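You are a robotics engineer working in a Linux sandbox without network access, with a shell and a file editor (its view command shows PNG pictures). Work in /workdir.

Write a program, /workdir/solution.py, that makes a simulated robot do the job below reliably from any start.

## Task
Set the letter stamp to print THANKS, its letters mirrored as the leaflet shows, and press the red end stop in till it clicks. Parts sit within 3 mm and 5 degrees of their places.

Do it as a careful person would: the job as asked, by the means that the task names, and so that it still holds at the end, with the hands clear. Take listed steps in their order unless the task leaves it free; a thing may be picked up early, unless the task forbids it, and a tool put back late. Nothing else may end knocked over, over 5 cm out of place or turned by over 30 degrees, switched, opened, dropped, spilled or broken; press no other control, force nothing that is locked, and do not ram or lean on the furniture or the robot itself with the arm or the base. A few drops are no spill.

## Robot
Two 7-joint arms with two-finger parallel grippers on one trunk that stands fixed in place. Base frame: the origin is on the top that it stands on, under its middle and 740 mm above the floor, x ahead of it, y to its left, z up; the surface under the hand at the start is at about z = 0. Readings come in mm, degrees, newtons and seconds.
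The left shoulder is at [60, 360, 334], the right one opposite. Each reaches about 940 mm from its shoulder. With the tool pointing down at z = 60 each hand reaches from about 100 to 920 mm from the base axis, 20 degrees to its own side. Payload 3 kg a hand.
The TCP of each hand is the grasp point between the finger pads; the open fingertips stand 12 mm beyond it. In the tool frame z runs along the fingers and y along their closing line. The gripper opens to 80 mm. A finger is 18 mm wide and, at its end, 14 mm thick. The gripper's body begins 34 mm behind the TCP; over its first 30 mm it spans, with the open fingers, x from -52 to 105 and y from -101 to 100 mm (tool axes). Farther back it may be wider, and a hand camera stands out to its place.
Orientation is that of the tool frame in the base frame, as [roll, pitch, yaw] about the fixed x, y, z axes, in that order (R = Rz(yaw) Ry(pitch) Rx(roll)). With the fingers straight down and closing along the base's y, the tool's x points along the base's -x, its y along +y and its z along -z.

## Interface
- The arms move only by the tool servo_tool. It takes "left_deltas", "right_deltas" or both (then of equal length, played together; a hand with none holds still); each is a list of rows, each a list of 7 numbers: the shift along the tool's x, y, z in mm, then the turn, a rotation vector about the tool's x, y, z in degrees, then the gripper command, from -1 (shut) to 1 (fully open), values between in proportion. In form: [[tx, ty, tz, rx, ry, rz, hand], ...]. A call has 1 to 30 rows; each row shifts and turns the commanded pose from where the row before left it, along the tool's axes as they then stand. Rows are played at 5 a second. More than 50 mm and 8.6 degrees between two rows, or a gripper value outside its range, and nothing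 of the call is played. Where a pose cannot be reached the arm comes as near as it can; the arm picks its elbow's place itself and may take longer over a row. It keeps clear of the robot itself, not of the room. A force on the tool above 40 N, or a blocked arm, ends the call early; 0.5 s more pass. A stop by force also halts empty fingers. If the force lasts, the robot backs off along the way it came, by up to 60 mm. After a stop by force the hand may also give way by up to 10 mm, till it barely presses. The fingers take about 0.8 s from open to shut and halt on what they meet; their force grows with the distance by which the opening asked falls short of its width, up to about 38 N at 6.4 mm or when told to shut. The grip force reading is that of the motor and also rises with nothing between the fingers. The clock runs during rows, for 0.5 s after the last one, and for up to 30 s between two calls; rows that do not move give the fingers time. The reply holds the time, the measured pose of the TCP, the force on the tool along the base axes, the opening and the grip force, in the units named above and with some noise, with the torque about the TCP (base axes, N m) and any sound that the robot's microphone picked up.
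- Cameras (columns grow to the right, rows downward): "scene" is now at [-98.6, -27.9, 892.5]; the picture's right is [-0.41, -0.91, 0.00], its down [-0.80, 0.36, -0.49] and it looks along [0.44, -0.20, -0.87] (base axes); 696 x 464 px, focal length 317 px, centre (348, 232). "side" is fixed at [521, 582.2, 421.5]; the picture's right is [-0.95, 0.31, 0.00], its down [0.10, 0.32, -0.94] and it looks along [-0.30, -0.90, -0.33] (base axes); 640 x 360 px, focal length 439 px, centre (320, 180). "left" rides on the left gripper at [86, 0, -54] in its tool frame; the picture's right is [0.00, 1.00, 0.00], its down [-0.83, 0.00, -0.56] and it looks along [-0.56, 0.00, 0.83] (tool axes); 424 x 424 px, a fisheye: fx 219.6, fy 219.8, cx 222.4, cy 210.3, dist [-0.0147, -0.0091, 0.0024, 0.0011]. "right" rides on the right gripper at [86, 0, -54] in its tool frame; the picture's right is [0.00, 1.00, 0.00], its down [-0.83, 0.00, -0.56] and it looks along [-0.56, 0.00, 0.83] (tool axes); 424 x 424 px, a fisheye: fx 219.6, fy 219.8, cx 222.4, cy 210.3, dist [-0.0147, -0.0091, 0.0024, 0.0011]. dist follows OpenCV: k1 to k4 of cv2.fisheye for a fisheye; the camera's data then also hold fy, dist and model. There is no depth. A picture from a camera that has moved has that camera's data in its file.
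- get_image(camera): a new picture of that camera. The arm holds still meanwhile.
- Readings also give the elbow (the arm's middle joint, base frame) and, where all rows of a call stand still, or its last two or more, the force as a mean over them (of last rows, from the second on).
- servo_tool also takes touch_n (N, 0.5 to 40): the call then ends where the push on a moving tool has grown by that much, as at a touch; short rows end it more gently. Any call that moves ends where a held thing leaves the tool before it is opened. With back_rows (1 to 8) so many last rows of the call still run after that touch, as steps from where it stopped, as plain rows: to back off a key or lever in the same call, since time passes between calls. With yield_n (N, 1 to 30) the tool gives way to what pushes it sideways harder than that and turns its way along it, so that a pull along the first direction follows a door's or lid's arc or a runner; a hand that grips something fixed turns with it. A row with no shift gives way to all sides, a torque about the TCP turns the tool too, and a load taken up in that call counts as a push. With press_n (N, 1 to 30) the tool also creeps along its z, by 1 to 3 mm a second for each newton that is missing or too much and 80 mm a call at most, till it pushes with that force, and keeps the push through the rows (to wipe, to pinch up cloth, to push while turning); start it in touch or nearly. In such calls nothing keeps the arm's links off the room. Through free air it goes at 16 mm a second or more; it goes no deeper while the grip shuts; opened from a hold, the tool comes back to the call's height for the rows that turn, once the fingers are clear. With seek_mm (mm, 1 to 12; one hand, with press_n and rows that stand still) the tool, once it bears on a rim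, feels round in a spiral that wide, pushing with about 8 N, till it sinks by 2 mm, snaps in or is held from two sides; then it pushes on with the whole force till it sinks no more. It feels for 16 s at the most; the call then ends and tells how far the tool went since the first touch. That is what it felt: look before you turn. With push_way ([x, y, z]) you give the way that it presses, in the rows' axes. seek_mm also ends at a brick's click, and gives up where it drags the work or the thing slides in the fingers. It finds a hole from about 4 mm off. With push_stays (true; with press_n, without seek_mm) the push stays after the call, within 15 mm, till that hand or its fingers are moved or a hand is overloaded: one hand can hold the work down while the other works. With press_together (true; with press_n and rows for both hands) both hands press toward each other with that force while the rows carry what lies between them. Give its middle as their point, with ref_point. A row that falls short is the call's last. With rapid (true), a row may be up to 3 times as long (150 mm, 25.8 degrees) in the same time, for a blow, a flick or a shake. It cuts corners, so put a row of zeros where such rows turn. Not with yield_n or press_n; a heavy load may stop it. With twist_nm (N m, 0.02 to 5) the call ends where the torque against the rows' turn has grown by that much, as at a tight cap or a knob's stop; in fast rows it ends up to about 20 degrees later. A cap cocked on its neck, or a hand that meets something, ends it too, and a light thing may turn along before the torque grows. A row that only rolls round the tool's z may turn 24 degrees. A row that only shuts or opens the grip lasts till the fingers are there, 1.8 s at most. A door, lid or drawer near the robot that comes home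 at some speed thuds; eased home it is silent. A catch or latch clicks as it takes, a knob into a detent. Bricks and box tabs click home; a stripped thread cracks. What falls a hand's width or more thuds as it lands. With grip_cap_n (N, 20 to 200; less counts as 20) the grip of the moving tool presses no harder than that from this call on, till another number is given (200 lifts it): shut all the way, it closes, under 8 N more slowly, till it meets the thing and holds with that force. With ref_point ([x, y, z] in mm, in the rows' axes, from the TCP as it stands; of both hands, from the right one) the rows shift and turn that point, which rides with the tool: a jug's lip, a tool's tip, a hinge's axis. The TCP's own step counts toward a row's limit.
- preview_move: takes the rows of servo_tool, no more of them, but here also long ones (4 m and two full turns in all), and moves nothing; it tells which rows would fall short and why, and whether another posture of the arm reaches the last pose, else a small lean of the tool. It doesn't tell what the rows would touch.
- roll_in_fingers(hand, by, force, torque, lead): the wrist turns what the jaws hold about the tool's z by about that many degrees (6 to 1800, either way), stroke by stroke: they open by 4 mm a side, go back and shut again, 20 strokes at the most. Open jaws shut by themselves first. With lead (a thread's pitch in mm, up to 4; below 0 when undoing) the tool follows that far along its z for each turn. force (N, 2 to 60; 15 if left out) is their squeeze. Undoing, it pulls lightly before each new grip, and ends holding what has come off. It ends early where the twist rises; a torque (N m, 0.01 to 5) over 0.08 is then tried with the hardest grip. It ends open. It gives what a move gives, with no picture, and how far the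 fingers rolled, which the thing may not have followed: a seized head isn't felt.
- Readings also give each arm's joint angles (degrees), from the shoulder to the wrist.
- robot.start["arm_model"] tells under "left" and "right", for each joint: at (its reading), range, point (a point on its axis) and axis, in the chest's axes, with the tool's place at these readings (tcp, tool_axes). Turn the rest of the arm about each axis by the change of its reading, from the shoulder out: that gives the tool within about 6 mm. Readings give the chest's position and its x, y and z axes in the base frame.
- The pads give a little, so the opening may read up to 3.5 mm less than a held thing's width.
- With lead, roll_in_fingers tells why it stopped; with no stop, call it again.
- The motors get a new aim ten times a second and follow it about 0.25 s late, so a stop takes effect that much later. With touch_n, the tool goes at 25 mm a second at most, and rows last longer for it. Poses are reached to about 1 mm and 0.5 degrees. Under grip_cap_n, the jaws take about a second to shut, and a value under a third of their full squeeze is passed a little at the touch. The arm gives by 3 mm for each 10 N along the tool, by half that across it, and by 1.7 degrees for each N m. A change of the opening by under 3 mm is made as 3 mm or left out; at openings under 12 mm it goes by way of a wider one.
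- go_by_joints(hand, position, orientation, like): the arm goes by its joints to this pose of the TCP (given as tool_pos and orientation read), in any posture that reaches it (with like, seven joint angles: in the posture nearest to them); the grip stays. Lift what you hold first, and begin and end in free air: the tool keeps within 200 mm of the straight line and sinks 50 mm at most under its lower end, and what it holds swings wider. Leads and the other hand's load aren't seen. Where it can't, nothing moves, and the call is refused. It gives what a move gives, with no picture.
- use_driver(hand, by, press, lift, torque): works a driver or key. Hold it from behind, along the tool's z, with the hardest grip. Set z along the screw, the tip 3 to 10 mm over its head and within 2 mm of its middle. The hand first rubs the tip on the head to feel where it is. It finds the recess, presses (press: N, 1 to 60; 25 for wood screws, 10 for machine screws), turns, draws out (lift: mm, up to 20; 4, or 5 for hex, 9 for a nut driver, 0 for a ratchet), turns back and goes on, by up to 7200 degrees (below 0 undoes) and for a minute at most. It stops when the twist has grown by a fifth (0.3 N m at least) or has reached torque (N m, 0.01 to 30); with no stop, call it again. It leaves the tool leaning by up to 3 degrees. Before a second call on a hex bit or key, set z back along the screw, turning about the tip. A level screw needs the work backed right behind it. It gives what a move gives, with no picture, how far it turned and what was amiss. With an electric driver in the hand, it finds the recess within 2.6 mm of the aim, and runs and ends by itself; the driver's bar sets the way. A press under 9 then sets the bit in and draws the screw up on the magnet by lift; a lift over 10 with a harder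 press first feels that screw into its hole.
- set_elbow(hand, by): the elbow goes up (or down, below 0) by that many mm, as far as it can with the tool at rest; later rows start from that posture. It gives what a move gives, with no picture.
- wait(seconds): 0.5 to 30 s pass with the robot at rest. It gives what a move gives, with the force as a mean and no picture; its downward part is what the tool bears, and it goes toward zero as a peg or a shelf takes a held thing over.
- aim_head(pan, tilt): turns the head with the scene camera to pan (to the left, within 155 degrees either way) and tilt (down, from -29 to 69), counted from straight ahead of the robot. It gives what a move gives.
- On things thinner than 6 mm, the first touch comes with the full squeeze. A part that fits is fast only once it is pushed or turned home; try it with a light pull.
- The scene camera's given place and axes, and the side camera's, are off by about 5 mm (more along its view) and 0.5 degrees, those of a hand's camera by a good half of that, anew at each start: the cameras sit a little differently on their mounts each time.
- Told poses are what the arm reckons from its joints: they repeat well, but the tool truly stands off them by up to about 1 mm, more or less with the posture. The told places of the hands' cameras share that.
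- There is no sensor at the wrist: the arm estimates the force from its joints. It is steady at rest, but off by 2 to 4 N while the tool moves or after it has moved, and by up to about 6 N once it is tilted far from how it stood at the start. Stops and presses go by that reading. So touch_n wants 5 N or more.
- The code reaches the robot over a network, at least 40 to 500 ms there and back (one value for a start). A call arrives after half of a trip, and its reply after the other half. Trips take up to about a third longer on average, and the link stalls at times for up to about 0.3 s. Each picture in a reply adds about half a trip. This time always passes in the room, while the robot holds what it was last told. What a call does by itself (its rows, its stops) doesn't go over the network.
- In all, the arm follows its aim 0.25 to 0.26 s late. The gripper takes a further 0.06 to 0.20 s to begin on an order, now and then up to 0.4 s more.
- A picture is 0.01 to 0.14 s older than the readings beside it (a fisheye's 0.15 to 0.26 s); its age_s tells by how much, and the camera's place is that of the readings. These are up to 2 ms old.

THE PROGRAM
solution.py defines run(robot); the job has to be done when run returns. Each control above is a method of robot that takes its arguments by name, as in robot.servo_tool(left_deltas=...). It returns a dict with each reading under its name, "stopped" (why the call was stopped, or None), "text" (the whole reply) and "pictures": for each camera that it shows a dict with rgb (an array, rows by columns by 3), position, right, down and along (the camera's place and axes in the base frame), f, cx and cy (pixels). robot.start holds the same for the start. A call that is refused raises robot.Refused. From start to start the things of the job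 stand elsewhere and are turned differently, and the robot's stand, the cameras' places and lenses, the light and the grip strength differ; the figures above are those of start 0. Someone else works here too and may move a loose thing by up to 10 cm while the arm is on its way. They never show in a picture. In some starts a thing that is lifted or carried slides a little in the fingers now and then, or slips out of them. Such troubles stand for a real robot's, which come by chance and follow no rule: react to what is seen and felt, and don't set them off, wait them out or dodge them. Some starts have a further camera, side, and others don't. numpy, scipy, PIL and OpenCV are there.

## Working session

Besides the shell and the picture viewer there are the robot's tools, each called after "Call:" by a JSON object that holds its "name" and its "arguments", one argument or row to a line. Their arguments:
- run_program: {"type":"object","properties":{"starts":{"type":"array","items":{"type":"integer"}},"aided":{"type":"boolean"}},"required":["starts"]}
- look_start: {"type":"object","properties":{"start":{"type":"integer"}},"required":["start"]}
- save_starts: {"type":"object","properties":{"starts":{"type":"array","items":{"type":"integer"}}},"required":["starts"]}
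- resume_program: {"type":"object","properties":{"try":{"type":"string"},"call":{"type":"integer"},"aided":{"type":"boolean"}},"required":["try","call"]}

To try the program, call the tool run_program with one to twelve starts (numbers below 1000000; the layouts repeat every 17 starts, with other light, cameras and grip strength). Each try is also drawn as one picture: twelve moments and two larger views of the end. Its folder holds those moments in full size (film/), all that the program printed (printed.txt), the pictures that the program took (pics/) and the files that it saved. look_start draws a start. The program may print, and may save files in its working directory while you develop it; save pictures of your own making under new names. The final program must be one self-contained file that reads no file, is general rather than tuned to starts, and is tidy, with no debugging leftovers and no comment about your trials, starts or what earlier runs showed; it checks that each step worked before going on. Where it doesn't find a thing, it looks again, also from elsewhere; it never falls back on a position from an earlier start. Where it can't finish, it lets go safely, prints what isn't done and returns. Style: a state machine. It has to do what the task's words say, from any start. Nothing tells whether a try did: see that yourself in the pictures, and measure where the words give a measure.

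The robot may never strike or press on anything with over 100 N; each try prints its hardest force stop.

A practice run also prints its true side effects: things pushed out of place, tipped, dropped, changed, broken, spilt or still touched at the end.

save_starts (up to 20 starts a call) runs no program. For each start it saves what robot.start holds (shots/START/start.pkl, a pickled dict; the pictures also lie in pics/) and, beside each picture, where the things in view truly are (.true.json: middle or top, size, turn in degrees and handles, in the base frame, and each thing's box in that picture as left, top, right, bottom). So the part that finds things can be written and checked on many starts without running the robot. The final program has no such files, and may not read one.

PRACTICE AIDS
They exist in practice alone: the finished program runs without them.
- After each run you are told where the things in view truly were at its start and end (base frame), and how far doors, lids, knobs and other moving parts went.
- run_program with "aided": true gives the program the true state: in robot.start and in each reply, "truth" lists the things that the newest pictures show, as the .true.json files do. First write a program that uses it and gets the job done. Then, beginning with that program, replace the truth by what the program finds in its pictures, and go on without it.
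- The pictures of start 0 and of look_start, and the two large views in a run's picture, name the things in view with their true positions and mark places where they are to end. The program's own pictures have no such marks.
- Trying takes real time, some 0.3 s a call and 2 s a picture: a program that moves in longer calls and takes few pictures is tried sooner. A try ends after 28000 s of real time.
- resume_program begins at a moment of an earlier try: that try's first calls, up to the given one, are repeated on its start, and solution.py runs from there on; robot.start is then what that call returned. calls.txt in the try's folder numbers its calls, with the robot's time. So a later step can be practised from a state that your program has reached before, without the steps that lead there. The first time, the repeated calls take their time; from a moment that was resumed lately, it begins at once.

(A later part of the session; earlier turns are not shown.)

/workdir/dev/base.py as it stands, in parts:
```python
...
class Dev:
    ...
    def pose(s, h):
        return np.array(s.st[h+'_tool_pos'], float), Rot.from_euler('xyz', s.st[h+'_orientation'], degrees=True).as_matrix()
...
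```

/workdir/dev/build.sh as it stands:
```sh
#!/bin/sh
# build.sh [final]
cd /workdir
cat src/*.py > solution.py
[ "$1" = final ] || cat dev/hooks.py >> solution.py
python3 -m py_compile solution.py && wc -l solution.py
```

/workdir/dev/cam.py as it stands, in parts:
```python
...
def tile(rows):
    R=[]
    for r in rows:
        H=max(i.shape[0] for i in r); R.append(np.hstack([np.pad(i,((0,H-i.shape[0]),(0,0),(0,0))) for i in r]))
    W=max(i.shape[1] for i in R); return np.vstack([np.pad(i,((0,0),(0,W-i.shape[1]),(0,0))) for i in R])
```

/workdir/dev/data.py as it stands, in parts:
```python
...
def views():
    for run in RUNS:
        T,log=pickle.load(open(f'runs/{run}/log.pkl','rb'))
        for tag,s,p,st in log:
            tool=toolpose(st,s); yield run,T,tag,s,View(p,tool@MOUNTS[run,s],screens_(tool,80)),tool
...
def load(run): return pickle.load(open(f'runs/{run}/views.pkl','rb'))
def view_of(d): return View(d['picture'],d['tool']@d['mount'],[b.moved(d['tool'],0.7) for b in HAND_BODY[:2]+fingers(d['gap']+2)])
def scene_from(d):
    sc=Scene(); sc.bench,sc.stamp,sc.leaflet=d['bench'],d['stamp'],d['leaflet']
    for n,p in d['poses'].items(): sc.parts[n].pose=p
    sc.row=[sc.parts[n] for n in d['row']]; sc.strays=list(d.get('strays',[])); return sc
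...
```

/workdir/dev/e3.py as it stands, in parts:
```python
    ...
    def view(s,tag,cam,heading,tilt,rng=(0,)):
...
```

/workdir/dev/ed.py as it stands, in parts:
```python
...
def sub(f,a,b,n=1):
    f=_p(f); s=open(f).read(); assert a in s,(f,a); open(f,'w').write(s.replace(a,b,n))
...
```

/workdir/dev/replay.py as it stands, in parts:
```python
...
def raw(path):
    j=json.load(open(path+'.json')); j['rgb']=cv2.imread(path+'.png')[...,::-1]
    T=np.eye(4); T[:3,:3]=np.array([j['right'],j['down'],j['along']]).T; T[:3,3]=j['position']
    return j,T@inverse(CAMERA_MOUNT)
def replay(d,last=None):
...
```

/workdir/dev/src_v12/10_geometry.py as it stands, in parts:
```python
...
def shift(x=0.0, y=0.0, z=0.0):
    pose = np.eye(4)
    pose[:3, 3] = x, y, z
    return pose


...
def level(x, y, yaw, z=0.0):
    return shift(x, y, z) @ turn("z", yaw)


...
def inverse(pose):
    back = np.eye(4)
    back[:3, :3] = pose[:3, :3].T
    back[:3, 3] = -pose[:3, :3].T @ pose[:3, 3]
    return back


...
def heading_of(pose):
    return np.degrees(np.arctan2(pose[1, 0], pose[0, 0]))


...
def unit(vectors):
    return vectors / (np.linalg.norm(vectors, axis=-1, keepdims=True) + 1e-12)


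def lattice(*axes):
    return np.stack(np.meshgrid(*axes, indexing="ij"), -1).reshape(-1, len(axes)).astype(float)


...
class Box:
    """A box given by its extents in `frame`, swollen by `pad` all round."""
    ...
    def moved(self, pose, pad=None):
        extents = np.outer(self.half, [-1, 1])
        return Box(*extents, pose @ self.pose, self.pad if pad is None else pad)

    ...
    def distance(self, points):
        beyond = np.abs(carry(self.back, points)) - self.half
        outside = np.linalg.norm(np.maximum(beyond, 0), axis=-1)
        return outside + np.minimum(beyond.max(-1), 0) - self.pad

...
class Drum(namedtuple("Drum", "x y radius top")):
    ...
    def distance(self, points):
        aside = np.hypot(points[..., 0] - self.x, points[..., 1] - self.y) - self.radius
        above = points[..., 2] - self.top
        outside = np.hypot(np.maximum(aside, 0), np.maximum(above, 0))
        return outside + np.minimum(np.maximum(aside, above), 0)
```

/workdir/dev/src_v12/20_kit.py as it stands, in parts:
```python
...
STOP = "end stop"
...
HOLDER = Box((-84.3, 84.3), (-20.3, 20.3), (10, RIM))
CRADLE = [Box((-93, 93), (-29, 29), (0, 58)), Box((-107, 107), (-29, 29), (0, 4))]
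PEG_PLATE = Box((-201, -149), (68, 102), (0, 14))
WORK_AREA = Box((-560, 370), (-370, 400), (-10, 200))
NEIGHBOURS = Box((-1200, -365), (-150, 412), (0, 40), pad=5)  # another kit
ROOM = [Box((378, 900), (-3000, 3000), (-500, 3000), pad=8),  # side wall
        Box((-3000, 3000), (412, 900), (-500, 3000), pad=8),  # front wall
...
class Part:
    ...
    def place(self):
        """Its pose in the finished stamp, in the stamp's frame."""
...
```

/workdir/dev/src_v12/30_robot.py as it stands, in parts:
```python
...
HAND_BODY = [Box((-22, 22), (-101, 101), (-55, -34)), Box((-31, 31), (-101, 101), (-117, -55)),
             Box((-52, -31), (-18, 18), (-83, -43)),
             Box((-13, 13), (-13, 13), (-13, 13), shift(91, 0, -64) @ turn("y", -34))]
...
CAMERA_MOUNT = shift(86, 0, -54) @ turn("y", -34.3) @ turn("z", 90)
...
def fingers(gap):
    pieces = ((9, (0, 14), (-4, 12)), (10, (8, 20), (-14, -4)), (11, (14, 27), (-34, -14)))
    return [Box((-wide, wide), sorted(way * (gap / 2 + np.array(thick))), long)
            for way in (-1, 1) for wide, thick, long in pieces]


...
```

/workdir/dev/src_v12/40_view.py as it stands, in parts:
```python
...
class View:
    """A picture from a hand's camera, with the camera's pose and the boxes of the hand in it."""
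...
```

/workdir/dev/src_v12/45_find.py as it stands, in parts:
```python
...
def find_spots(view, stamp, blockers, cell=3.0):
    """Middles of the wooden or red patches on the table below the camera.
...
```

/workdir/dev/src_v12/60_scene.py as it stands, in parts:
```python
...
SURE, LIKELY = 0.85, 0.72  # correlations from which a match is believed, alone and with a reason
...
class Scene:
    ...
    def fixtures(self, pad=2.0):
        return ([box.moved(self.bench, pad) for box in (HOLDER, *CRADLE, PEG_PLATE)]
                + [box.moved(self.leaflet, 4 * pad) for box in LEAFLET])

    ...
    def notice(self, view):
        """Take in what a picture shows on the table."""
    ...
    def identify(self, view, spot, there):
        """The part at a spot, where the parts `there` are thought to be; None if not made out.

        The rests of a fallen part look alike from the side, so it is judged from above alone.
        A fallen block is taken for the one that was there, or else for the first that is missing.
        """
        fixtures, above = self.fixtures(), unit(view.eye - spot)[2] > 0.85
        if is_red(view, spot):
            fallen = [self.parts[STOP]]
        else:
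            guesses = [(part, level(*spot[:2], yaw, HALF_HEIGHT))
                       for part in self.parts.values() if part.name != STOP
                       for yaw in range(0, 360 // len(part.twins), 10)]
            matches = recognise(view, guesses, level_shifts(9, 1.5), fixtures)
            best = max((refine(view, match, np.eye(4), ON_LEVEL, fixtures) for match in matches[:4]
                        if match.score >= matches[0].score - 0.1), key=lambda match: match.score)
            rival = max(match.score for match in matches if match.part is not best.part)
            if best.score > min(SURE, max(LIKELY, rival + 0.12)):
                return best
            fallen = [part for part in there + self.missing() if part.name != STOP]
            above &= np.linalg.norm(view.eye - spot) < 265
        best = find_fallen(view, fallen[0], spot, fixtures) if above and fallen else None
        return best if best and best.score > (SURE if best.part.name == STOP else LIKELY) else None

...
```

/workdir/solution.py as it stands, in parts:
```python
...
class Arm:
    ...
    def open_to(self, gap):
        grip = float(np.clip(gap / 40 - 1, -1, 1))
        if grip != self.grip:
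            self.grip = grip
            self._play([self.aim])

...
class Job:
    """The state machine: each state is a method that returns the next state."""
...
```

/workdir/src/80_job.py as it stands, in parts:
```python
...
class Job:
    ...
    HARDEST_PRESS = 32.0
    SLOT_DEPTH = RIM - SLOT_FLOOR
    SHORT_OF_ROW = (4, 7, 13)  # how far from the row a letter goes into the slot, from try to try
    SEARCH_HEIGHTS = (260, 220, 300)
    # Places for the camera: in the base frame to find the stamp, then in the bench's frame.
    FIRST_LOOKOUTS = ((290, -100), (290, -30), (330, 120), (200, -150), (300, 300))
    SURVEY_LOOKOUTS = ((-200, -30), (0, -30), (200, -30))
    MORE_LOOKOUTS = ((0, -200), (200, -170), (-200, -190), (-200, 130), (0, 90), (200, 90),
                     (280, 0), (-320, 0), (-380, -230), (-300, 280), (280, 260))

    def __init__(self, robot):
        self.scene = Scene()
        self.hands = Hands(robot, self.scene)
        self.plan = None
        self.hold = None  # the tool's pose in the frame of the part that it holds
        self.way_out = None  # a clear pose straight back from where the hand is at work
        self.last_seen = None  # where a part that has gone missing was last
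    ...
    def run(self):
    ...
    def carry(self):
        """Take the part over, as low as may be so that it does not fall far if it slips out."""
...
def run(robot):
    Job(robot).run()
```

View /tmp/nb2.png

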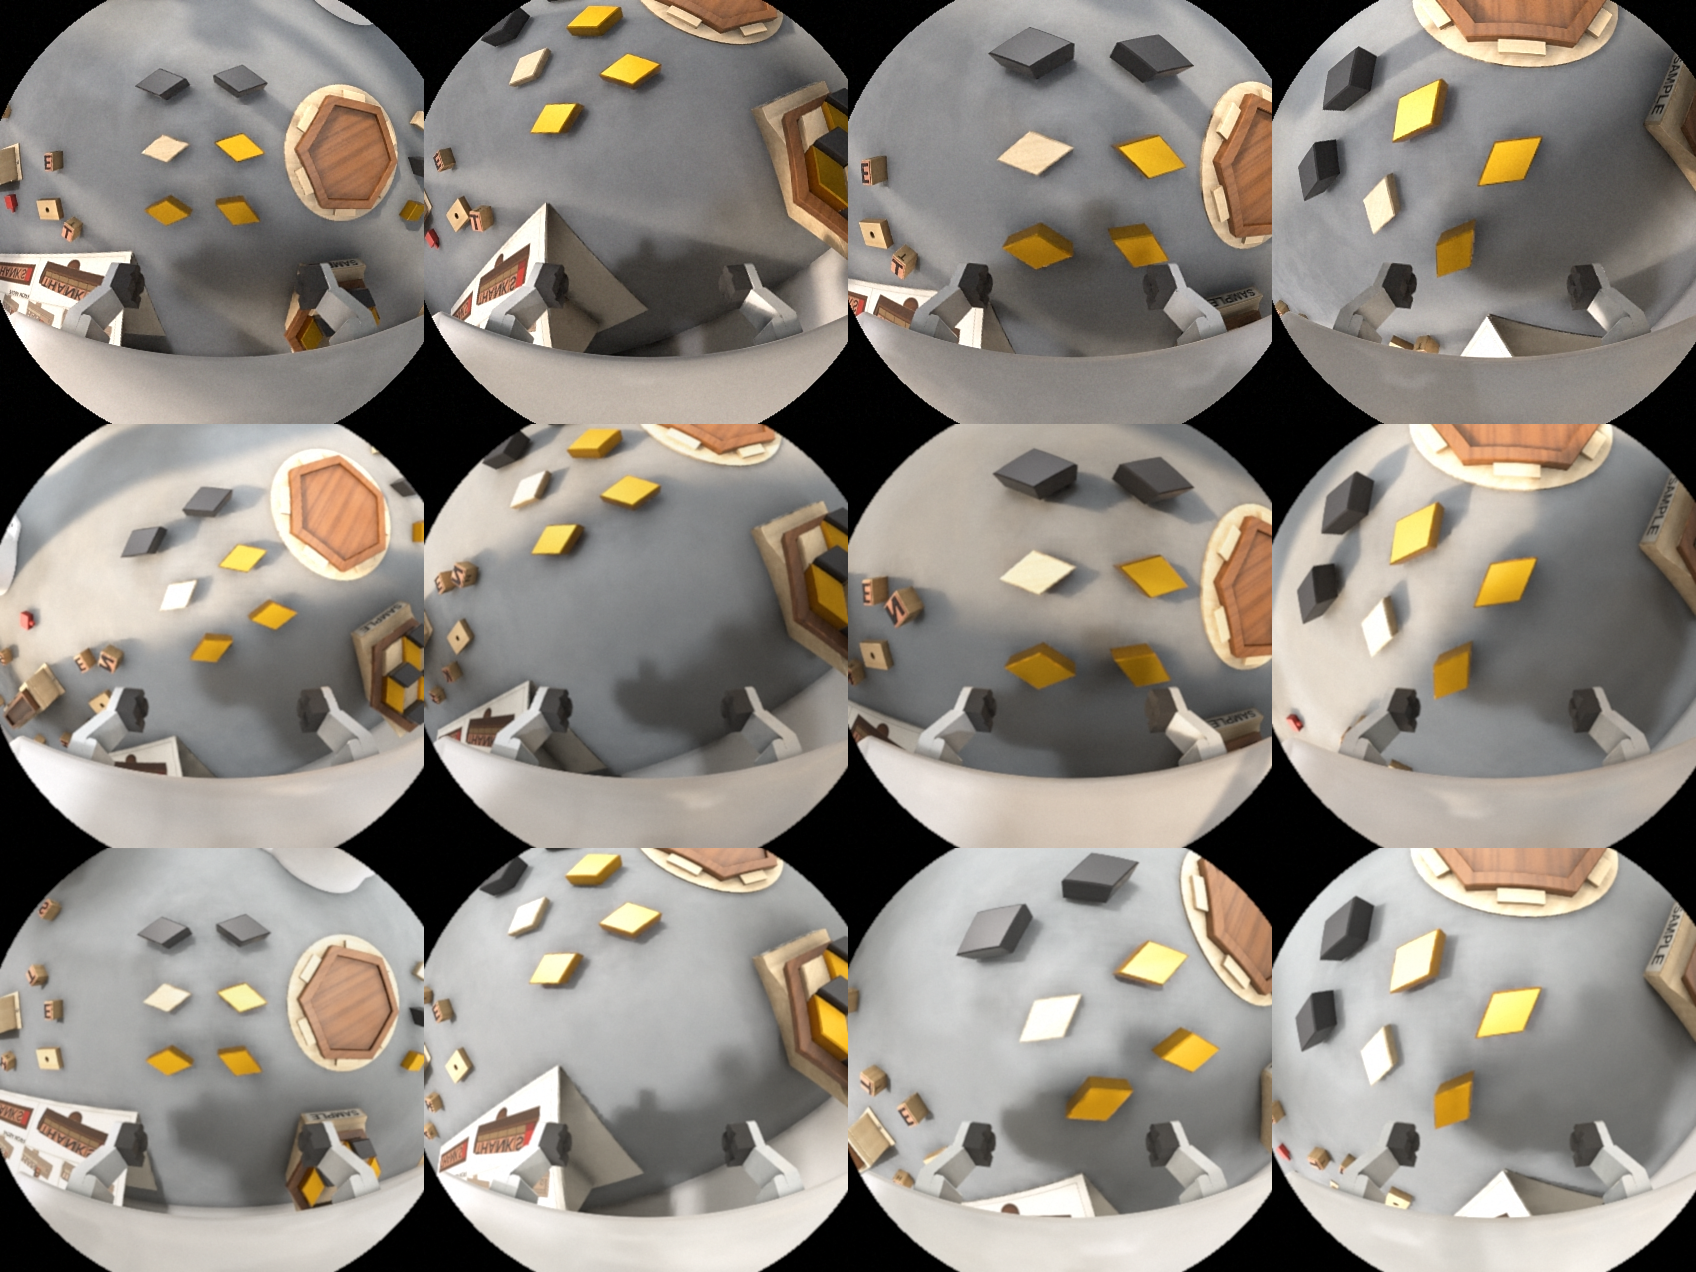

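```bash
cd /workdir && cat > dev/t74.py <<'E'
# where do spots fall among the tiles, over all recorded views?
exec(open('dev/data.py').read())
NEIGHBOURS = Box((-1200, -515), (-150, 412), (0, 40), pad=5)
from multiprocessing import Pool
def one(run):
    out=[]
    try: V=load(run)
    except Exception: return out
    for k,d in enumerate(V):
        if d.get('leaflet') is None or d.get('bench') is None: continue
        eye=carry(inverse(d['bench']),(d['tool']@d['mount'])[:3,3])
        if eye[0]-1.25*eye[2]>-380: continue
        v=view_of(d); sc=scene_from(d)
        for s in find_spots(v,sc.bench,sc.fixtures()):
            r=carry(inverse(sc.bench),s)
            if r[0]<-340: out.append((run,k,*r[:2],*eye))
    return out
if __name__=='__main__':
    runs=[r.split('/')[1] for r in sorted(glob.glob('runs/*/views.pkl')) if int(r.split('/')[1][:3])>=18]
    with Pool(2) as p: R=sum(p.map(one,runs),[])
    pickle.dump(R,open('/tmp/t74.pkl','wb')); print(len(runs),len(R))
E
time OMP_NUM_THREADS=1 python3 dev/t74.py && python3 - <<'E'
import pickle,numpy as np,cv2
R=pickle.load(open('/tmp/t74.pkl','rb')); P=np.array([r[2:4] for r in R])
im=np.full((1300,800,3),255,np.uint8); f=lambda x,y:(int((x+560)*3),int((250-y)*3))
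for x in (-385,-470):
    for y in (-65,10,85): cv2.rectangle(im,f(x-26,y-15),f(x+26,y+15),(0,160,0),1)
rng=np.random.default_rng(0)
for x,y in P: cv2.circle(im,f(x,y),2,(0,0,200),-1)
cv2.imwrite('/tmp/sp.png',cv2.resize(im,None,fx=.7,fy=.7,interpolation=cv2.INTER_AREA))
C=np.array([(x,y) for x in (-385,-470) for y in (-65,10,85)])
D=np.abs(P[:,None]-C)-(26,15); out=(D.max(2)>0).all(1)
print(out.sum(),'of',len(P))
for r in np.array(R,object)[out][:40]: print(r[0],r[1],np.round(np.array(r[2:],float)))
E
```

```text
67 832
25 of 832
019_start504 7 [-358.    7. -130.  -32.  213.]
023_start503 25 [-385.   66. -250. -113.  221.]
023_start537 17 [-440.   11. -206.   61.  213.]
024_start622 19 [-439. -302. -243. -135.  230.]
029_start316 40 [-440.   79. -283.   65.  168.]
029_start409 85 [-360. -257. -181. -137.  258.]
029_start409 86 [-364. -260. -346. -254.  168.]
029_start409 87 [-362. -259. -201. -190.  257.]
029_start409 92 [-444.   24. -202.  130.  265.]
029_start409 105 [-360. -258. -182. -139.  226.]
029_start409 106 [-365. -258. -347. -255.  176.]
029_start409 107 [-362. -259. -202. -191.  225.]
029_start409 112 [-387.  101. -201.  127.  226.]
029_start409 121 [-363. -260. -349. -256.  176.]
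029_start409 122 [-361. -258. -182. -138.  306.]
029_start409 123 [-362. -258. -203. -190.  305.]
029_start554 20 [-385.   65. -272. -114.  214.]
030_start503 30 [-386.   66. -250. -111.  218.]
030_start503 46 [-386.   67. -251. -111.  222.]
030_start571 19 [-458.   -9. -245. -137.  231.]
030_start630 13 [-357.   76. -219.  -59.  206.]
032_start656 19 [-385.   -5. -244. -140.  231.]
032_start656 19 [-460.   -5. -244. -140.  231.]
034_start666 8 [-490.  102. -441.  -71.  167.]
034_start690 7 [-388.  -48. -480.   70.  174.]
real	0m10.568s
user	0m16.978s
sys	0m1.853s
```

View /tmp/sp.png

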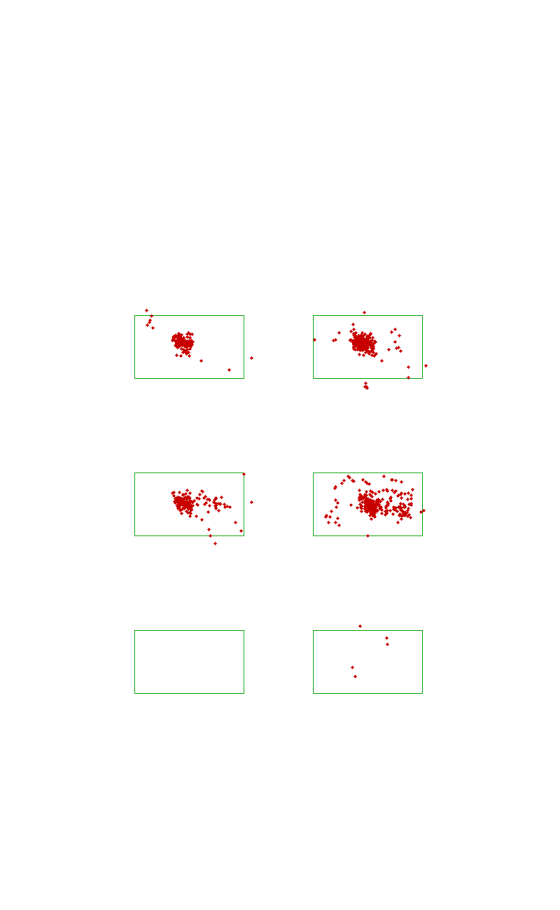

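```bash
cd /workdir && python3 - <<'E'
exec(open('/workdir/dev/ed.py').read())
sub('20_kit','NEIGHBOURS = Box((-1200, -365), (-150, 412), (0, 40), pad=5)  # another kit\n',
'''NEIGHBOURS = Box((-1200, -515), (-150, 412), (0, 40), pad=5)  # another kit, but for its tiles
TILES = [Box((-26, 26), (-15, 15), (0, 34), shift(*at))
         for at in lattice((-385, -470), (-65, 10, 85), [0])]
''')
sub('60_scene','for box in (HOLDER, *CRADLE, PEG_PLATE)]','for box in (HOLDER, *CRADLE, PEG_PLATE, *TILES)]')
sub('80_job','(280, 0), (-320, 0), (-380, -230), (-300, 280), (280, 260))','(280, 0), (-320, 0), (-380, -230), (-300, 280), (280, 260), (-440, 40))')
E
grep -n "class Box" -A48 src/10_geometry.py; grep -n "def lattice" -A6 src/10_geometry.py
cat > dev/t75.py <<'E'
# the K among the tiles, and whether tiles give matches
exec(open('dev/replay.py').read())
d0=[d for d in load('034_start676') if d['leaflet'] is not None][0]
M={d['side']:d['mount'] for d in load('034_start676')}
for f in ('275_left','338_left','396_right'):
    j,tool=raw('runs/033_start676/pics/'+f); side=f.split('_')[1]
    m=M.get(side,CAMERA_MOUNT)
    v=View(j,tool@m,[b.moved(tool,.7) for b in HAND_BODY[:2]+fingers(40)])
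    sc=scene_from(d0); sc.row=[sc.parts[n] for n in 'THAN']
    for p in sc.row: p.pose=sc.stamp@p.place()
    sc.notice(v)
    print(f,v.eye.round(),{n:(p.pose[:3,3].round(),round(heading_of(p.pose))) for n,p in sc.parts.items() if p.pose is not None and p not in sc.row},sc.strays)
E
python3 dev/t75.py
sed -i '/^NEIGHBOURS/d' dev/t72.py dev/t74.py; OMP_NUM_THREADS=1 python3 dev/t72.py > /tmp/t72.txt; grep . /tmp/t72.txt | head -30;  OMP_NUM_THREADS=1 python3 dev/t74.py; python3 -c "
import pickle,numpy as np
for r in pickle.load(open('/tmp/t74.pkl','rb')):
    if r[3]>-200: print(r[0],r[1],np.round(r[2:]))" | head -30
```

```text
100:class Box:
101-    """A box given by its extents in `frame`, swollen by `pad` all round."""
102-
103-    def __init__(self, x, y, z, frame=np.eye(4), pad=0.0):
104-        low, high = np.array([x, y, z], float).T
105-        self.pose = frame @ shift(*(low + high) / 2)
106-        self.back = inverse(self.pose)
107-        self.half = (high - low) / 2
108-        self.pad = pad
109-
110-    def moved(self, pose, pad=None):
111-        extents = np.outer(self.half, [-1, 1])
112-        return Box(*extents, pose @ self.pose, self.pad if pad is None else pad)
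113-
114-    def corners(self):
115-        return carry(self.pose, lattice(*np.outer(self.half, [-1, 1])))
116-
117-    def skin(self, step):
118-        points = lattice(*(span(-h, h, step) for h in self.half))
119-        return carry(self.pose, points[np.isclose(np.abs(points), self.half).any(1)])
120-
121-    def distance(self, points):
122-        beyond = np.abs(carry(self.back, points)) - self.half
123-        outside = np.linalg.norm(np.maximum(beyond, 0), axis=-1)
124-        return outside + np.minimum(beyond.max(-1), 0) - self.pad
125-
126-    def hides(self, eye, points):
127-        """Which points the box hides from `eye`."""
128-        start = carry(self.back, eye)
129-        way = carry(self.back, points) - start + 1e-9
130-        reach = (self.half + self.pad) * np.sign(way)
131-        enter, leave = ((-reach - start) / way).max(-1), ((reach - start) / way).min(-1)
132-        return (enter < leave) & (enter < 1) & (leave > 0)
133-
134-
135-class Drum(namedtuple("Drum", "x y radius top")):
136-    """An upright cylinder that stands on the table."""
137-
138-    def distance(self, points):
139-        aside = np.hypot(points[..., 0] - self.x, points[..., 1] - self.y) - self.radius
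140-        above = points[..., 2] - self.top
141-        outside = np.hypot(np.maximum(aside, 0), np.maximum(above, 0))
142-        return outside + np.minimum(np.maximum(aside, above), 0)
143-
144-
92:def lattice(*axes):
93-    return np.stack(np.meshgrid(*axes, indexing="ij"), -1).reshape(-1, len(axes)).astype(float)
94-
95-
96-def span(low, high, step):
97-    return np.linspace(low, high, int(np.ceil(abs(high - low) / step)) + 1)
98-
275_left [324.  48. 262.] {'K': (array([369., 129.,  12.]), -11), 'E': (array([333., -64.,  12.]), -96)} [array([ 230.06, -201.73,   12.  ]), array([ 392.06, -216.73,   12.  ]), array([578.06, 101.27,  12.  ])]
338_left [323.  48. 222.] {'K': (array([370., 129.,  12.]), -11), 'E': (array([333., -64.,  12.]), -95)} []
396_right [320.  47. 300.] {'K': (array([366., 132.,  12.]), -11), 'E': (array([328., -61.,  12.]), -97)} [array([ 211.8, -217.8,   12. ]), array([ 388.8, -217.8,   12. ])]
034_start690 #40 z174 at [-427.   31.] face E 0.58
67 13
019_start504 2 [-424.   54. -200.  -28.  291.]
019_start504 2 [-451.  117. -200.  -28.  291.]
034_start690 8 [-427.   31. -440.  -70.  174.]
```

```bash
cd /workdir && cat > dev/t76.py <<'E'
# with the bench misjudged, is a tile taken for a part?
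exec(open('dev/data.py').read())
from multiprocessing import Pool
def one(run):
    out=[]; rng=np.random.default_rng(int(run[-3:])); n=0
    for d in load(run):
        if d['leaflet'] is None: continue
        v=view_of(d)
        for rep in range(3):
            sc=scene_from(d); e=rng.uniform(-1,1,3)*(10,8,3); sc.bench=sc.bench@level(*e)
            fx=sc.fixtures()
            for s in find_spots(v,sc.bench,fx):
                r=carry(inverse(d['bench']),s)
                if r[0]>-345: continue
                n+=1; m=sc.identify(v,s,[])
                if m: out.append(f"{run} #{d['call']} err{e.round(1)} at {r[:2].round()} {m.part.name} {m.score:.2f} up{m.pose[2,2]:.0f}")
    return out+[f'{run}: {n} spots']
if __name__=='__main__':
    with Pool(2) as p:
        for o in p.map(one,[r.split('/')[1] for r in sorted(glob.glob('runs/034_*'))]): print('\n'.join(o))
E
time OMP_NUM_THREADS=1 python3 dev/t76.py
python3 - <<'E'
# how far off is the bench's heading in past runs?
import pickle,glob,numpy as np
H={1:(275,-222),4:(325,-272),13:(325,-272),10:(325,-472)}; R=[]
for f in sorted(glob.glob('/workdir/runs/0[23]*/views.pkl')):
    V=[d for d in pickle.load(open(f,'rb')) if d.get('leaflet') is not None]
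    if not V: continue
    b=V[0]['bench']; s=int(f.split('start')[1].split('/')[0]); h=H.get(s%17,(325,-172))
    p=b@[-430,10,0,1]; R.append((*(p[:2]-(h[0]+10,h[1]+430)),np.degrees(np.arctan2(b[1,0],b[0,0]))+90))
R=np.array(R); print(len(R),R.std(0).round(1),np.abs(R).max(0).round(1))
E
```

```text
034_start656 #43 err[ 2.4 -0.7  2.5] at [-474.   91.] T 0.73 up0
034_start656: 39 spots
034_start666 #22 err[9.4 0.  2.7] at [-474.   16.] T 0.77 up0
034_start666 #22 err[-3.9 -7.8  2.4] at [-474.   13.] T 0.78 up0
034_start666 #26 err[-2.  -0.4 -2.7] at [-469.   80.] T 0.77 up0
034_start666 #40 err[-6.8 -7.6  1.3] at [-388.   97.] T 0.73 up1
034_start666: 32 spots
034_start670 #18 err[ 7.2 -0.6  2.3] at [-391.   95.] T 0.73 up1
034_start670 #22 err[-9.3 -2.9  3. ] at [-385.   16.] T 0.73 up-1
034_start670 #22 err[ 4.7 -2.8  2.7] at [-475.   13.] T 0.75 up0
034_start670 #26 err[-8.6  3.  -2.6] at [-473.   81.] T 0.83 up0
034_start670 #34 err[ 3.1  0.2 -2.5] at [-466.   81.] T 0.72 up-1
034_start670 #37 err[ 4.6 -0.3 -1.9] at [-390.   67.] T 0.73 up1
034_start670 #37 err[ 4.6 -0.3 -1.9] at [-414.   88.] A 0.80 up1
034_start670: 47 spots
034_start676 #15 err[-4.6 -0.1 -2.7] at [-469.    7.] T 0.79 up0
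034_start676 #15 err[ 8.4 -5.6  2.1] at [-472.   16.] T 0.79 up0
034_start676 #15 err[ 8.4 -5.6  2.1] at [-385.   18.] T 0.74 up-1
034_start676 #18 err[-6.6 -2.5  1.8] at [-473.   96.] T 0.74 up0
034_start676 #23 err[-5.9 -7.8  2. ] at [-383.   17.] T 0.76 up-1
034_start676 #23 err[-5.9 -7.8  2. ] at [-476.   17.] T 0.75 up0
034_start676 #27 err[-3.7  5.9  2.6] at [-384.   24.] T 0.73 up1
034_start676 #35 err[ 1.5 -2.7  2. ] at [-472.   22.] T 0.80 up0
034_start676: 47 spots
034_start681 #18 err[10.  -5.5  2.9] at [-475.   88.] T 0.85 up0
034_start681 #18 err[10.  -5.5  2.9] at [-388.   91.] T 0.74 up1
034_start681 #24 err[-9.8 -0.9 -2.7] at [-472.   80.] T 0.79 up0
034_start681: 50 spots
034_start690 #16 err[ 8.8  7.3 -1.3] at [-471.    1.] T 0.75 up0
034_start690 #19 err[ 0.2 -3.2  0.6] at [-470.   30.] T 0.79 up1
034_start690 #27 err[-3.2  7.2 -1.5] at [-472.   77.] T 0.75 up0
034_start690 #37 err[ 1.8 -2.5 -2.9] at [-466.   78.] T 0.74 up0
034_start690 #37 err[ 7.2 -1.6 -2.8] at [-466.   78.] T 0.74 up0
034_start690 #40 err[ 8.8 -0.7 -1.6] at [-472.   64.] T 0.77 up1
034_start690: 49 spots
53 [2.  1.  0.2] [4.5 5.9 0.5]
real	0m50.392s
user	1m28.357s
sys	0m2.324s
```

```bash
cd /workdir && python3 - <<'E'
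exec(open('/workdir/dev/ed.py').read())
sub('60_scene','''        fixtures, above = self.fixtures(), unit(view.eye - spot)[2] > 0.85
''','''        fixtures, above = self.fixtures(), unit(view.eye - spot)[2] > 0.85
        by_a_tile = any(tile.moved(self.bench).distance(spot) < 15 for tile in TILES)
        least = SURE if by_a_tile else LIKELY  # a tile's corner looks much like a block
''')
sub('60_scene','min(SURE, max(LIKELY, rival + 0.12))','min(SURE, max(least, rival + 0.12))')
sub('60_scene','(SURE if best.part.name == STOP else LIKELY) else None','(SURE if best.part.name == STOP else least) else None')
E
python3 dev/t75.py; OMP_NUM_THREADS=1 python3 dev/t76.py; dev/build.sh; grep -n "left" runs/033_start676/calls.txt | head -3; ls runs/033_start676/pics | sed -n 45,60p | tr '\n' ' '; head -5 runs/033_start676/calls.txt; grep -n "def calibrate" -B3 -A3 src/80_job.py | head; ls dev
```

```text
275_left [324.  48. 262.] {'K': (array([369., 129.,  12.]), -11), 'E': (array([333., -64.,  12.]), -96)} [array([ 230.06, -201.73,   12.  ]), array([ 392.06, -216.73,   12.  ]), array([578.06, 101.27,  12.  ])]
338_left [323.  48. 222.] {'K': (array([370., 129.,  12.]), -11), 'E': (array([333., -64.,  12.]), -95)} []
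396_right [320.  47. 300.] {'K': (array([366., 132.,  12.]), -11), 'E': (array([328., -61.,  12.]), -97)} [array([ 211.8, -217.8,   12. ]), array([ 388.8, -217.8,   12. ])]
034_start656: 39 spots
034_start666 #22 err[-3.9 -7.8  2.4] at [-474.   13.] T 0.78 up0
034_start666: 32 spots
034_start670 #37 err[ 4.6 -0.3 -1.9] at [-390.   67.] T 0.73 up1
034_start670: 47 spots
034_start676 #23 err[-5.9 -7.8  2. ] at [-476.   17.] T 0.75 up0
034_start676 #35 err[ 1.5 -2.7  2. ] at [-472.   22.] T 0.80 up0
034_start676: 47 spots
034_start681 #18 err[10.  -5.5  2.9] at [-475.   88.] T 0.85 up0
034_start681 #18 err[10.  -5.5  2.9] at [-388.   91.] T 0.74 up1
034_start681: 50 spots
034_start690 #40 err[ 8.8 -0.7 -1.6] at [-472.   64.] T 0.77 up1
034_start690: 49 spots
2266 solution.py
151_right.json 151_right.png 163_right.json 163_right.png 171_right.json 171_right.png 176_right.json 176_right.png 187_right.json 187_right.png 199_right.json 199_right.png 207_left.json 207_left.png 222_left.json 222_left.png 1 0.1 s get_image
2 0.3 s get_image
3 1.2 s servo_tool
4 2.5 s go_by_joints
5 3.3 s servo_tool
149-
150-    # -- the states
151-
152:    def calibrate(self):
153-        for arm in self.hands.arms.values():
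154-            for _ in range(3):
155-                mount, share = find_mount(arm.picture(), arm.gap)
base.py
bound13.pkl
build.sh
calib.py
calib2.py
calib3.py
cam.py
data.py
e1.py
e2.py
e3.py
e4_tail.py
ed.py
final_v10.py
final_v11.py
final_v12.py
final_v9.py
hooks.py
kin.py
mont.py
mounts.pkl
prev13.pkl
replay.py
showviews.py
src_v10
src_v11
src_v12
src_v2
src_v3
src_v4
src_v5
src_v6
src_v7
src_v8
src_v9
t1.py
t10.py
t11.py
t12.py
t13.py
t14.py
t15.py
t16.py
t17.py
t18.py
t19.py
t2.py
t20.py
t21.py
t22.py
t23.py
t24.py
t25.py
t26.py
t27.py
t28.py
t29.py
t3.py
t30.py
t31.py
t32.py
t33.py
t34.py
t35.py
t36.py
t37.py
t38.py
t39.py
t4.py
t40.py
t41.py
t42.py
t43.py
t44.py
t45.py
t46.py
t47.py
t48.py
t49.py
t5.py
t50.py
t51.py
t52.py
t53.py
t54.py
t55.py
t56.py
t57.py
t58.py
t59.py
t6.py
t60.py
t61.py
t62.py
t63.py
t64.py
t65.py
t66.py
t67.py
t68.py
t7.py
t70.py
t71.py
t72.py
t73.py
t74.py
t75.py
t76.py
t8.py
t9.py
```

```bash
cd /workdir && sed -i 's/distance(spot) < 15 for tile in TILES/distance(spot) < 25 for tile in TILES/' src/60_scene.py && dev/build.sh && cat >> solution.py <<'E'

_sv = Job.survey
def _survey(self):
    sc = self.scene; sc.row = [sc.parts[n] for n in 'THAN']
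    for p in sc.row: p.pose = sc.stamp @ p.place()
    return _sv(self)
Job.survey = _survey
_cal = Job.calibrate
def _calibrate(self):
    for arm in self.hands.arms.values():
        arm.grip = 0.0; arm.open_to(80)
    return _cal(self)
Job.calibrate = _calibrate
E
python3 -m py_compile solution.py
```

```text
2266 solution.py
```

Call:
{"name": "resume_program", "arguments": {
  "try": "033_start676",
  "call": 203
}}

```text
start 676: the program ran to its end; ended at 515 s after 140 calls; force stops 0; side effects: none; picture: runs/035_start676/film.png
truly, at the start (base frame, mm): letter t block middle [440.0, -48.0, 15.0], turned 56.0 degrees; letter h block middle [184.0, -437.0, 15.0], turned 91.0 degrees; letter a block middle [351.0, -539.0, 15.0], turned -140.0 degrees; letter n block middle [246.0, -329.0, 15.0], turned -103.0 degrees; letter k block middle [160.0, -234.0, 15.0], turned -74.0 degrees; letter s block middle [222.0, -210.0, 15.0], turned -50.0 degrees; end stop middle [399.0, -217.0, 8.0], turned 2.0 degrees; stamp leaflet middle [596.0, -148.0, 133.0], turned -83.0 degrees; letter e block middle [335.0, -62.0, 15.0], turned -96.0 degrees; letter r block middle [265.0, -477.0, 15.0], turned -86.0 degrees; gold diamond middle [410.0, 113.0, 13.0], turned -96.0 degrees; stamp holder middle [325.0, -272.0, 41.0], turned -90.0 degrees; beige diamond middle [335.0, 113.0, 8.0], turned -83.0 degrees; gold diamond middle [410.0, 198.0, 13.0], turned -111.0 degrees; black diamond middle [260.0, 113.0, 17.0], turned -88.0 degrees
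truly, at the end (base frame, mm): letter t block middle [326.0, -340.0, 79.0], turned -90.0 degrees; letter h block middle [326.0, -318.0, 79.0], turned 90.0 degrees; letter a block middle [326.0, -293.0, 79.0], turned -90.0 degrees; letter n block middle [326.0, -267.0, 79.0], turned 90.0 degrees; letter k block middle [326.0, -243.0, 79.0], turned -90.0 degrees; letter s block middle [326.0, -223.0, 79.0], turned -90.0 degrees; end stop middle [326.0, -203.0, 71.0], turned 90.0 degrees
The letter K is in the slot.
The letter S is in the slot.
The end stop is in the slot.
Done: the stamp is set to THANKS and its end stop has clicked.
```

```bash
cd /workdir && grep -v "^   #\|holder\|refine" runs/035_start676/trace.txt | cut -c1-220 | head -60
```

```text
CALIBRATE cpu1
FIND_STAMP cpu1
   DEVIATION 3 [  4.   7.  51. 108.   7.  76.  53.]
   look 0 (call 9)
   look 1 (call 13)
SURVEY cpu2
   look 2 (call 17)
   look 3 (call 20)
   look 4 (call 24)
  known {'K': (369.0, 131.0, 12.0, -13), 'S': (217.0, -216.0, 12.0, -45), 'E': (333.0, -62.0, 12.0, -96), 'R': (265.0, -478.0, 12.0, -87), 'end stop': (392.0, -218.0, 8.0, -180)} strays []
CHOOSE cpu4
  plan K left slot tilt 0 [369.3 130.5  12. ] -13 up [0. 0. 1.] -> [ 323.1 -243.7   89. ] 0
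APPROACH cpu6
   look 5 (call 29)
GRIP cpu6
CARRY cpu6
AIM cpu7
   look 6 (call 39)
  hold change K [-1.4 -0.1 -0.3][-0.1 -0.9 -0. ]
LOWER cpu8
CLOSE_UP cpu8
CHECK_ROW cpu8
   look 7 (call 50)
  inslot K [-0.8  0.1 -0.3][-0.3 -0.1 -0.1]
CHOOSE cpu8
  plan S left slot tilt 0 [ 216.9 -215.9   12. ] -45 up [0. 0. 1.] -> [ 325.3 -222.2   89. ] 0
APPROACH cpu10
   look 8 (call 53)
GRIP cpu10
CARRY cpu10
AIM cpu11
   look 9 (call 63)
  hold change S [-1.  -0.   0.3][-0.1 -1.6 -0.1]
LOWER cpu12
CLOSE_UP cpu12
CHECK_ROW cpu12
   look 10 (call 74)
  inslot S [-0.7 -0.   0.2][-0.   0.1 -0.1]
CHOOSE cpu12
  plan end stop left stage tilt -18 [ 391.9 -218.2    8. ] -180 up [-1.  0.  0.] -> [ 204.6 -152.4   16.2] -18
APPROACH cpu14
   look 11 (call 77)
GRIP cpu14
CARRY cpu14
SET_DOWN cpu15
   look 12 (call 91)
  known {'E': (333.0, -62.0, 12.0, -96), 'R': (265.0, -478.0, 12.0, -87)} strays [array([ 205.6, -152.2,   12. ])]
CHOOSE cpu15
SEARCH cpu15
   look 13 (call 95)
  known {'E': (334.0, -61.0, 12.0, -94), 'R': (265.0, -478.0, 12.0, -87), 'end stop': (202.0, -153.0, 8.0, 179)} strays []
CHOOSE cpu15
  plan end stop left slot tilt -10 [ 201.9 -152.6    8. ] 179 up [-1.  0.  0.] -> [ 325.5 -196.8   83.7] 80
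APPROACH cpu16
   look 14 (call 98)
GRIP cpu17
CARRY cpu17
AIM cpu18
   look 15 (call 109)
  hold change end stop [-0.8 -0.4  0.4][-0.  -0.8  0. ]
```

View /workdir/runs/035_start676/film.png

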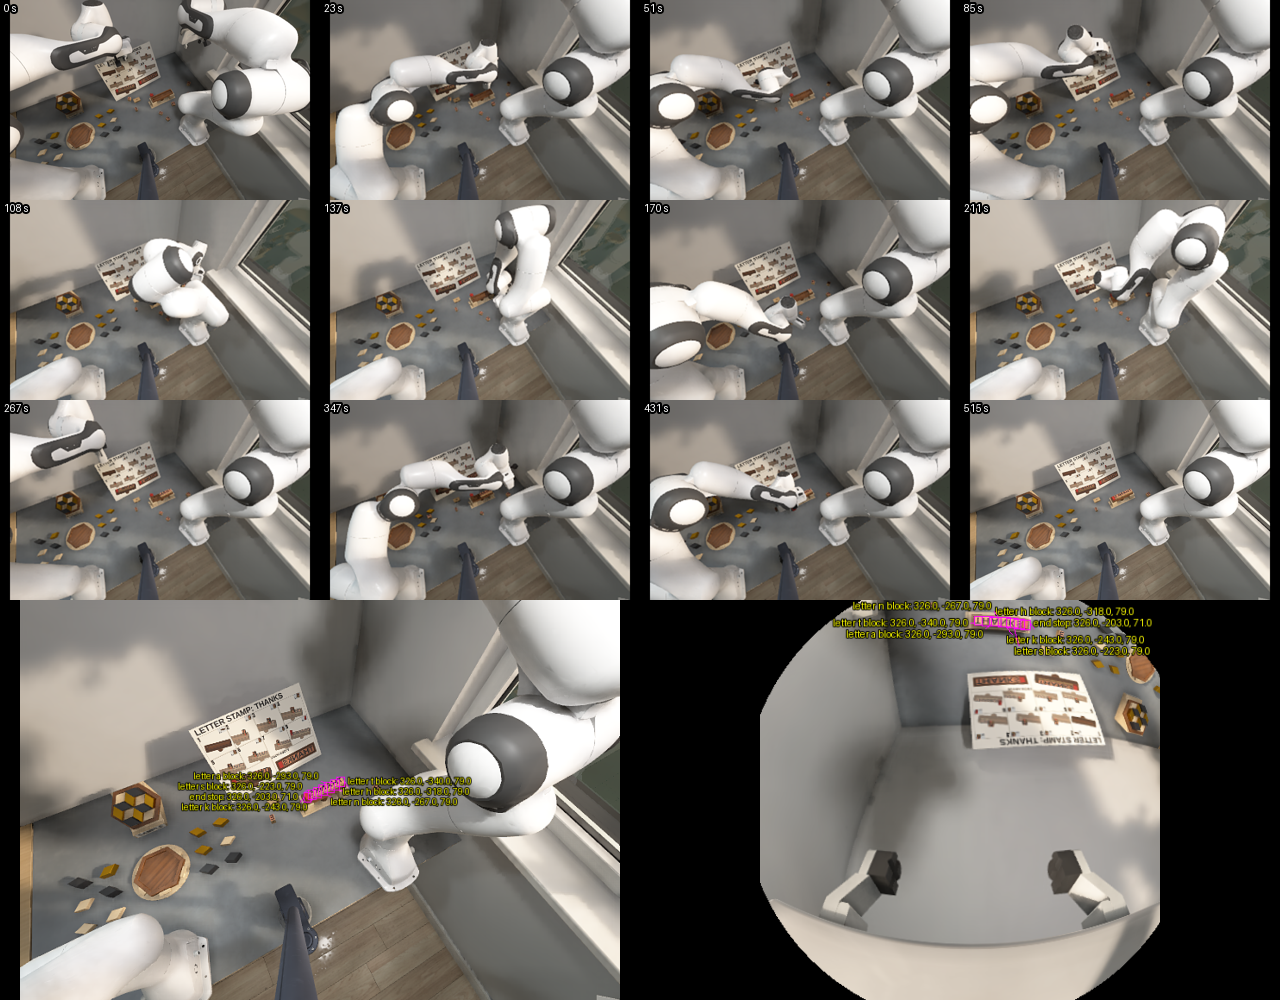

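```bash
cd /workdir && dev/build.sh && cat runs/033_start668/printed.txt
```

```text
2266 solution.py
The letter T is in the slot.
The letter H is in the slot.
The letter A is in the slot.
The letter N is in the slot.
The letter K is in the slot.
The letter S is in the slot.
The end stop is in the slot.
Done: the stamp is set to THANKS and its end stop has clicked.
```

Call:
{"name": "run_program", "arguments": {
  "starts": [668,676]
}}

```text
start 668: the program ran to its end; ended at 364 s after 248 calls; force stops 0; side effects: none; picture: runs/036_start668/film.png
truly, at the start (base frame, mm): letter t block middle [438.0, -58.0, 15.0], turned -44.0 degrees; letter h block middle [188.0, -234.0, 15.0], turned -22.0 degrees; letter a block middle [271.0, -309.0, 15.0], turned 111.0 degrees; letter n block middle [132.0, -139.0, 15.0], turned -89.0 degrees; letter k block middle [126.0, -46.0, 15.0], turned -169.0 degrees; letter s block middle [339.0, 78.0, 15.0], turned -123.0 degrees; end stop middle [235.0, -116.0, 8.0], turned 56.0 degrees; stamp leaflet middle [594.0, -66.0, 133.0], turned -86.0 degrees; letter r block middle [265.0, -377.0, 15.0], turned -86.0 degrees; stamp holder middle [325.0, -172.0, 41.0], turned -90.0 degrees; letter e block middle [335.0, 38.0, 15.0], turned -96.0 degrees
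truly, at the end (base frame, mm): letter t block middle [326.0, -239.0, 79.0], turned -90.0 degrees; letter h block middle [326.0, -217.0, 79.0], turned -90.0 degrees; letter a block middle [326.0, -192.0, 79.0], turned -90.0 degrees; letter n block middle [326.0, -166.0, 79.0], turned -90.0 degrees; letter k block middle [326.0, -142.0, 79.0], turned -90.0 degrees; letter s block middle [325.0, -121.0, 79.0], turned -90.0 degrees; end stop middle [325.0, -103.0, 71.0], turned 91.0 degrees
The letter T is in the slot.
The letter H is in the slot.
The letter A is in the slot.
The letter N is in the slot.
The letter K is in the slot.
The letter S is in the slot.
The end stop is in the slot.
Done: the stamp is set to THANKS and its end stop has clicked.

start 676: the program ran to its end; ended at 605 s after 394 calls; force stops 0; side effects: none; picture: runs/036_start676/film.png
truly, at the start (base frame, mm): letter t block middle [440.0, -48.0, 15.0], turned 56.0 degrees; letter h block middle [184.0, -437.0, 15.0], turned 91.0 degrees; letter a block middle [351.0, -539.0, 15.0], turned -140.0 degrees; letter n block middle [246.0, -329.0, 15.0], turned -103.0 degrees; letter k block middle [160.0, -234.0, 15.0], turned -74.0 degrees; letter s block middle [222.0, -210.0, 15.0], turned -50.0 degrees; end stop middle [399.0, -217.0, 8.0], turned 2.0 degrees; stamp leaflet middle [596.0, -148.0, 133.0], turned -83.0 degrees; letter e block middle [335.0, -62.0, 15.0], turned -96.0 degrees; letter r block middle [265.0, -477.0, 15.0], turned -86.0 degrees; gold diamond middle [410.0, 113.0, 13.0], turned -96.0 degrees; stamp holder middle [325.0, -272.0, 41.0], turned -90.0 degrees; beige diamond middle [335.0, 113.0, 8.0], turned -83.0 degrees; gold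 diamond middle [410.0, 198.0, 13.0], turned -111.0 degrees; black diamond middle [260.0, 113.0, 17.0], turned -88.0 degrees
truly, at the end (base frame, mm): letter t block middle [325.0, -339.0, 79.0], turned -90.0 degrees; letter h block middle [325.0, -317.0, 79.0], turned -90.0 degrees; letter a block middle [325.0, -292.0, 79.0], turned -90.0 degrees; letter n block middle [325.0, -267.0, 79.0], turned -90.0 degrees; letter k block middle [325.0, -243.0, 79.0], turned -90.0 degrees; letter s block middle [325.0, -223.0, 79.0], turned -90.0 degrees; end stop middle [325.0, -203.0, 71.0], turned -90.0 degrees
GRIP: the fingers missed the letter T
The letter T is in the slot.
The letter H is in the slot.
The letter A is in the slot.
The letter N is in the slot.
The letter K is in the slot.
The letter S is in the slot.
CARRY: the left arm was stopped: stopped (left hand): the held thing left the tool; the commanded pose is now the measured one
CARRY: the left arm was stopped: stopped in row 4 (left hand): the held thing left the tool; the commanded pose is now the measured one
SET_DOWN: the left arm was stopped: stopped in row 3 (left hand): the held thing left the tool; the commanded pose is now the measured one
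The end stop is in the slot.
Done: the stamp is set to THANKS and its end stop has clicked.
```

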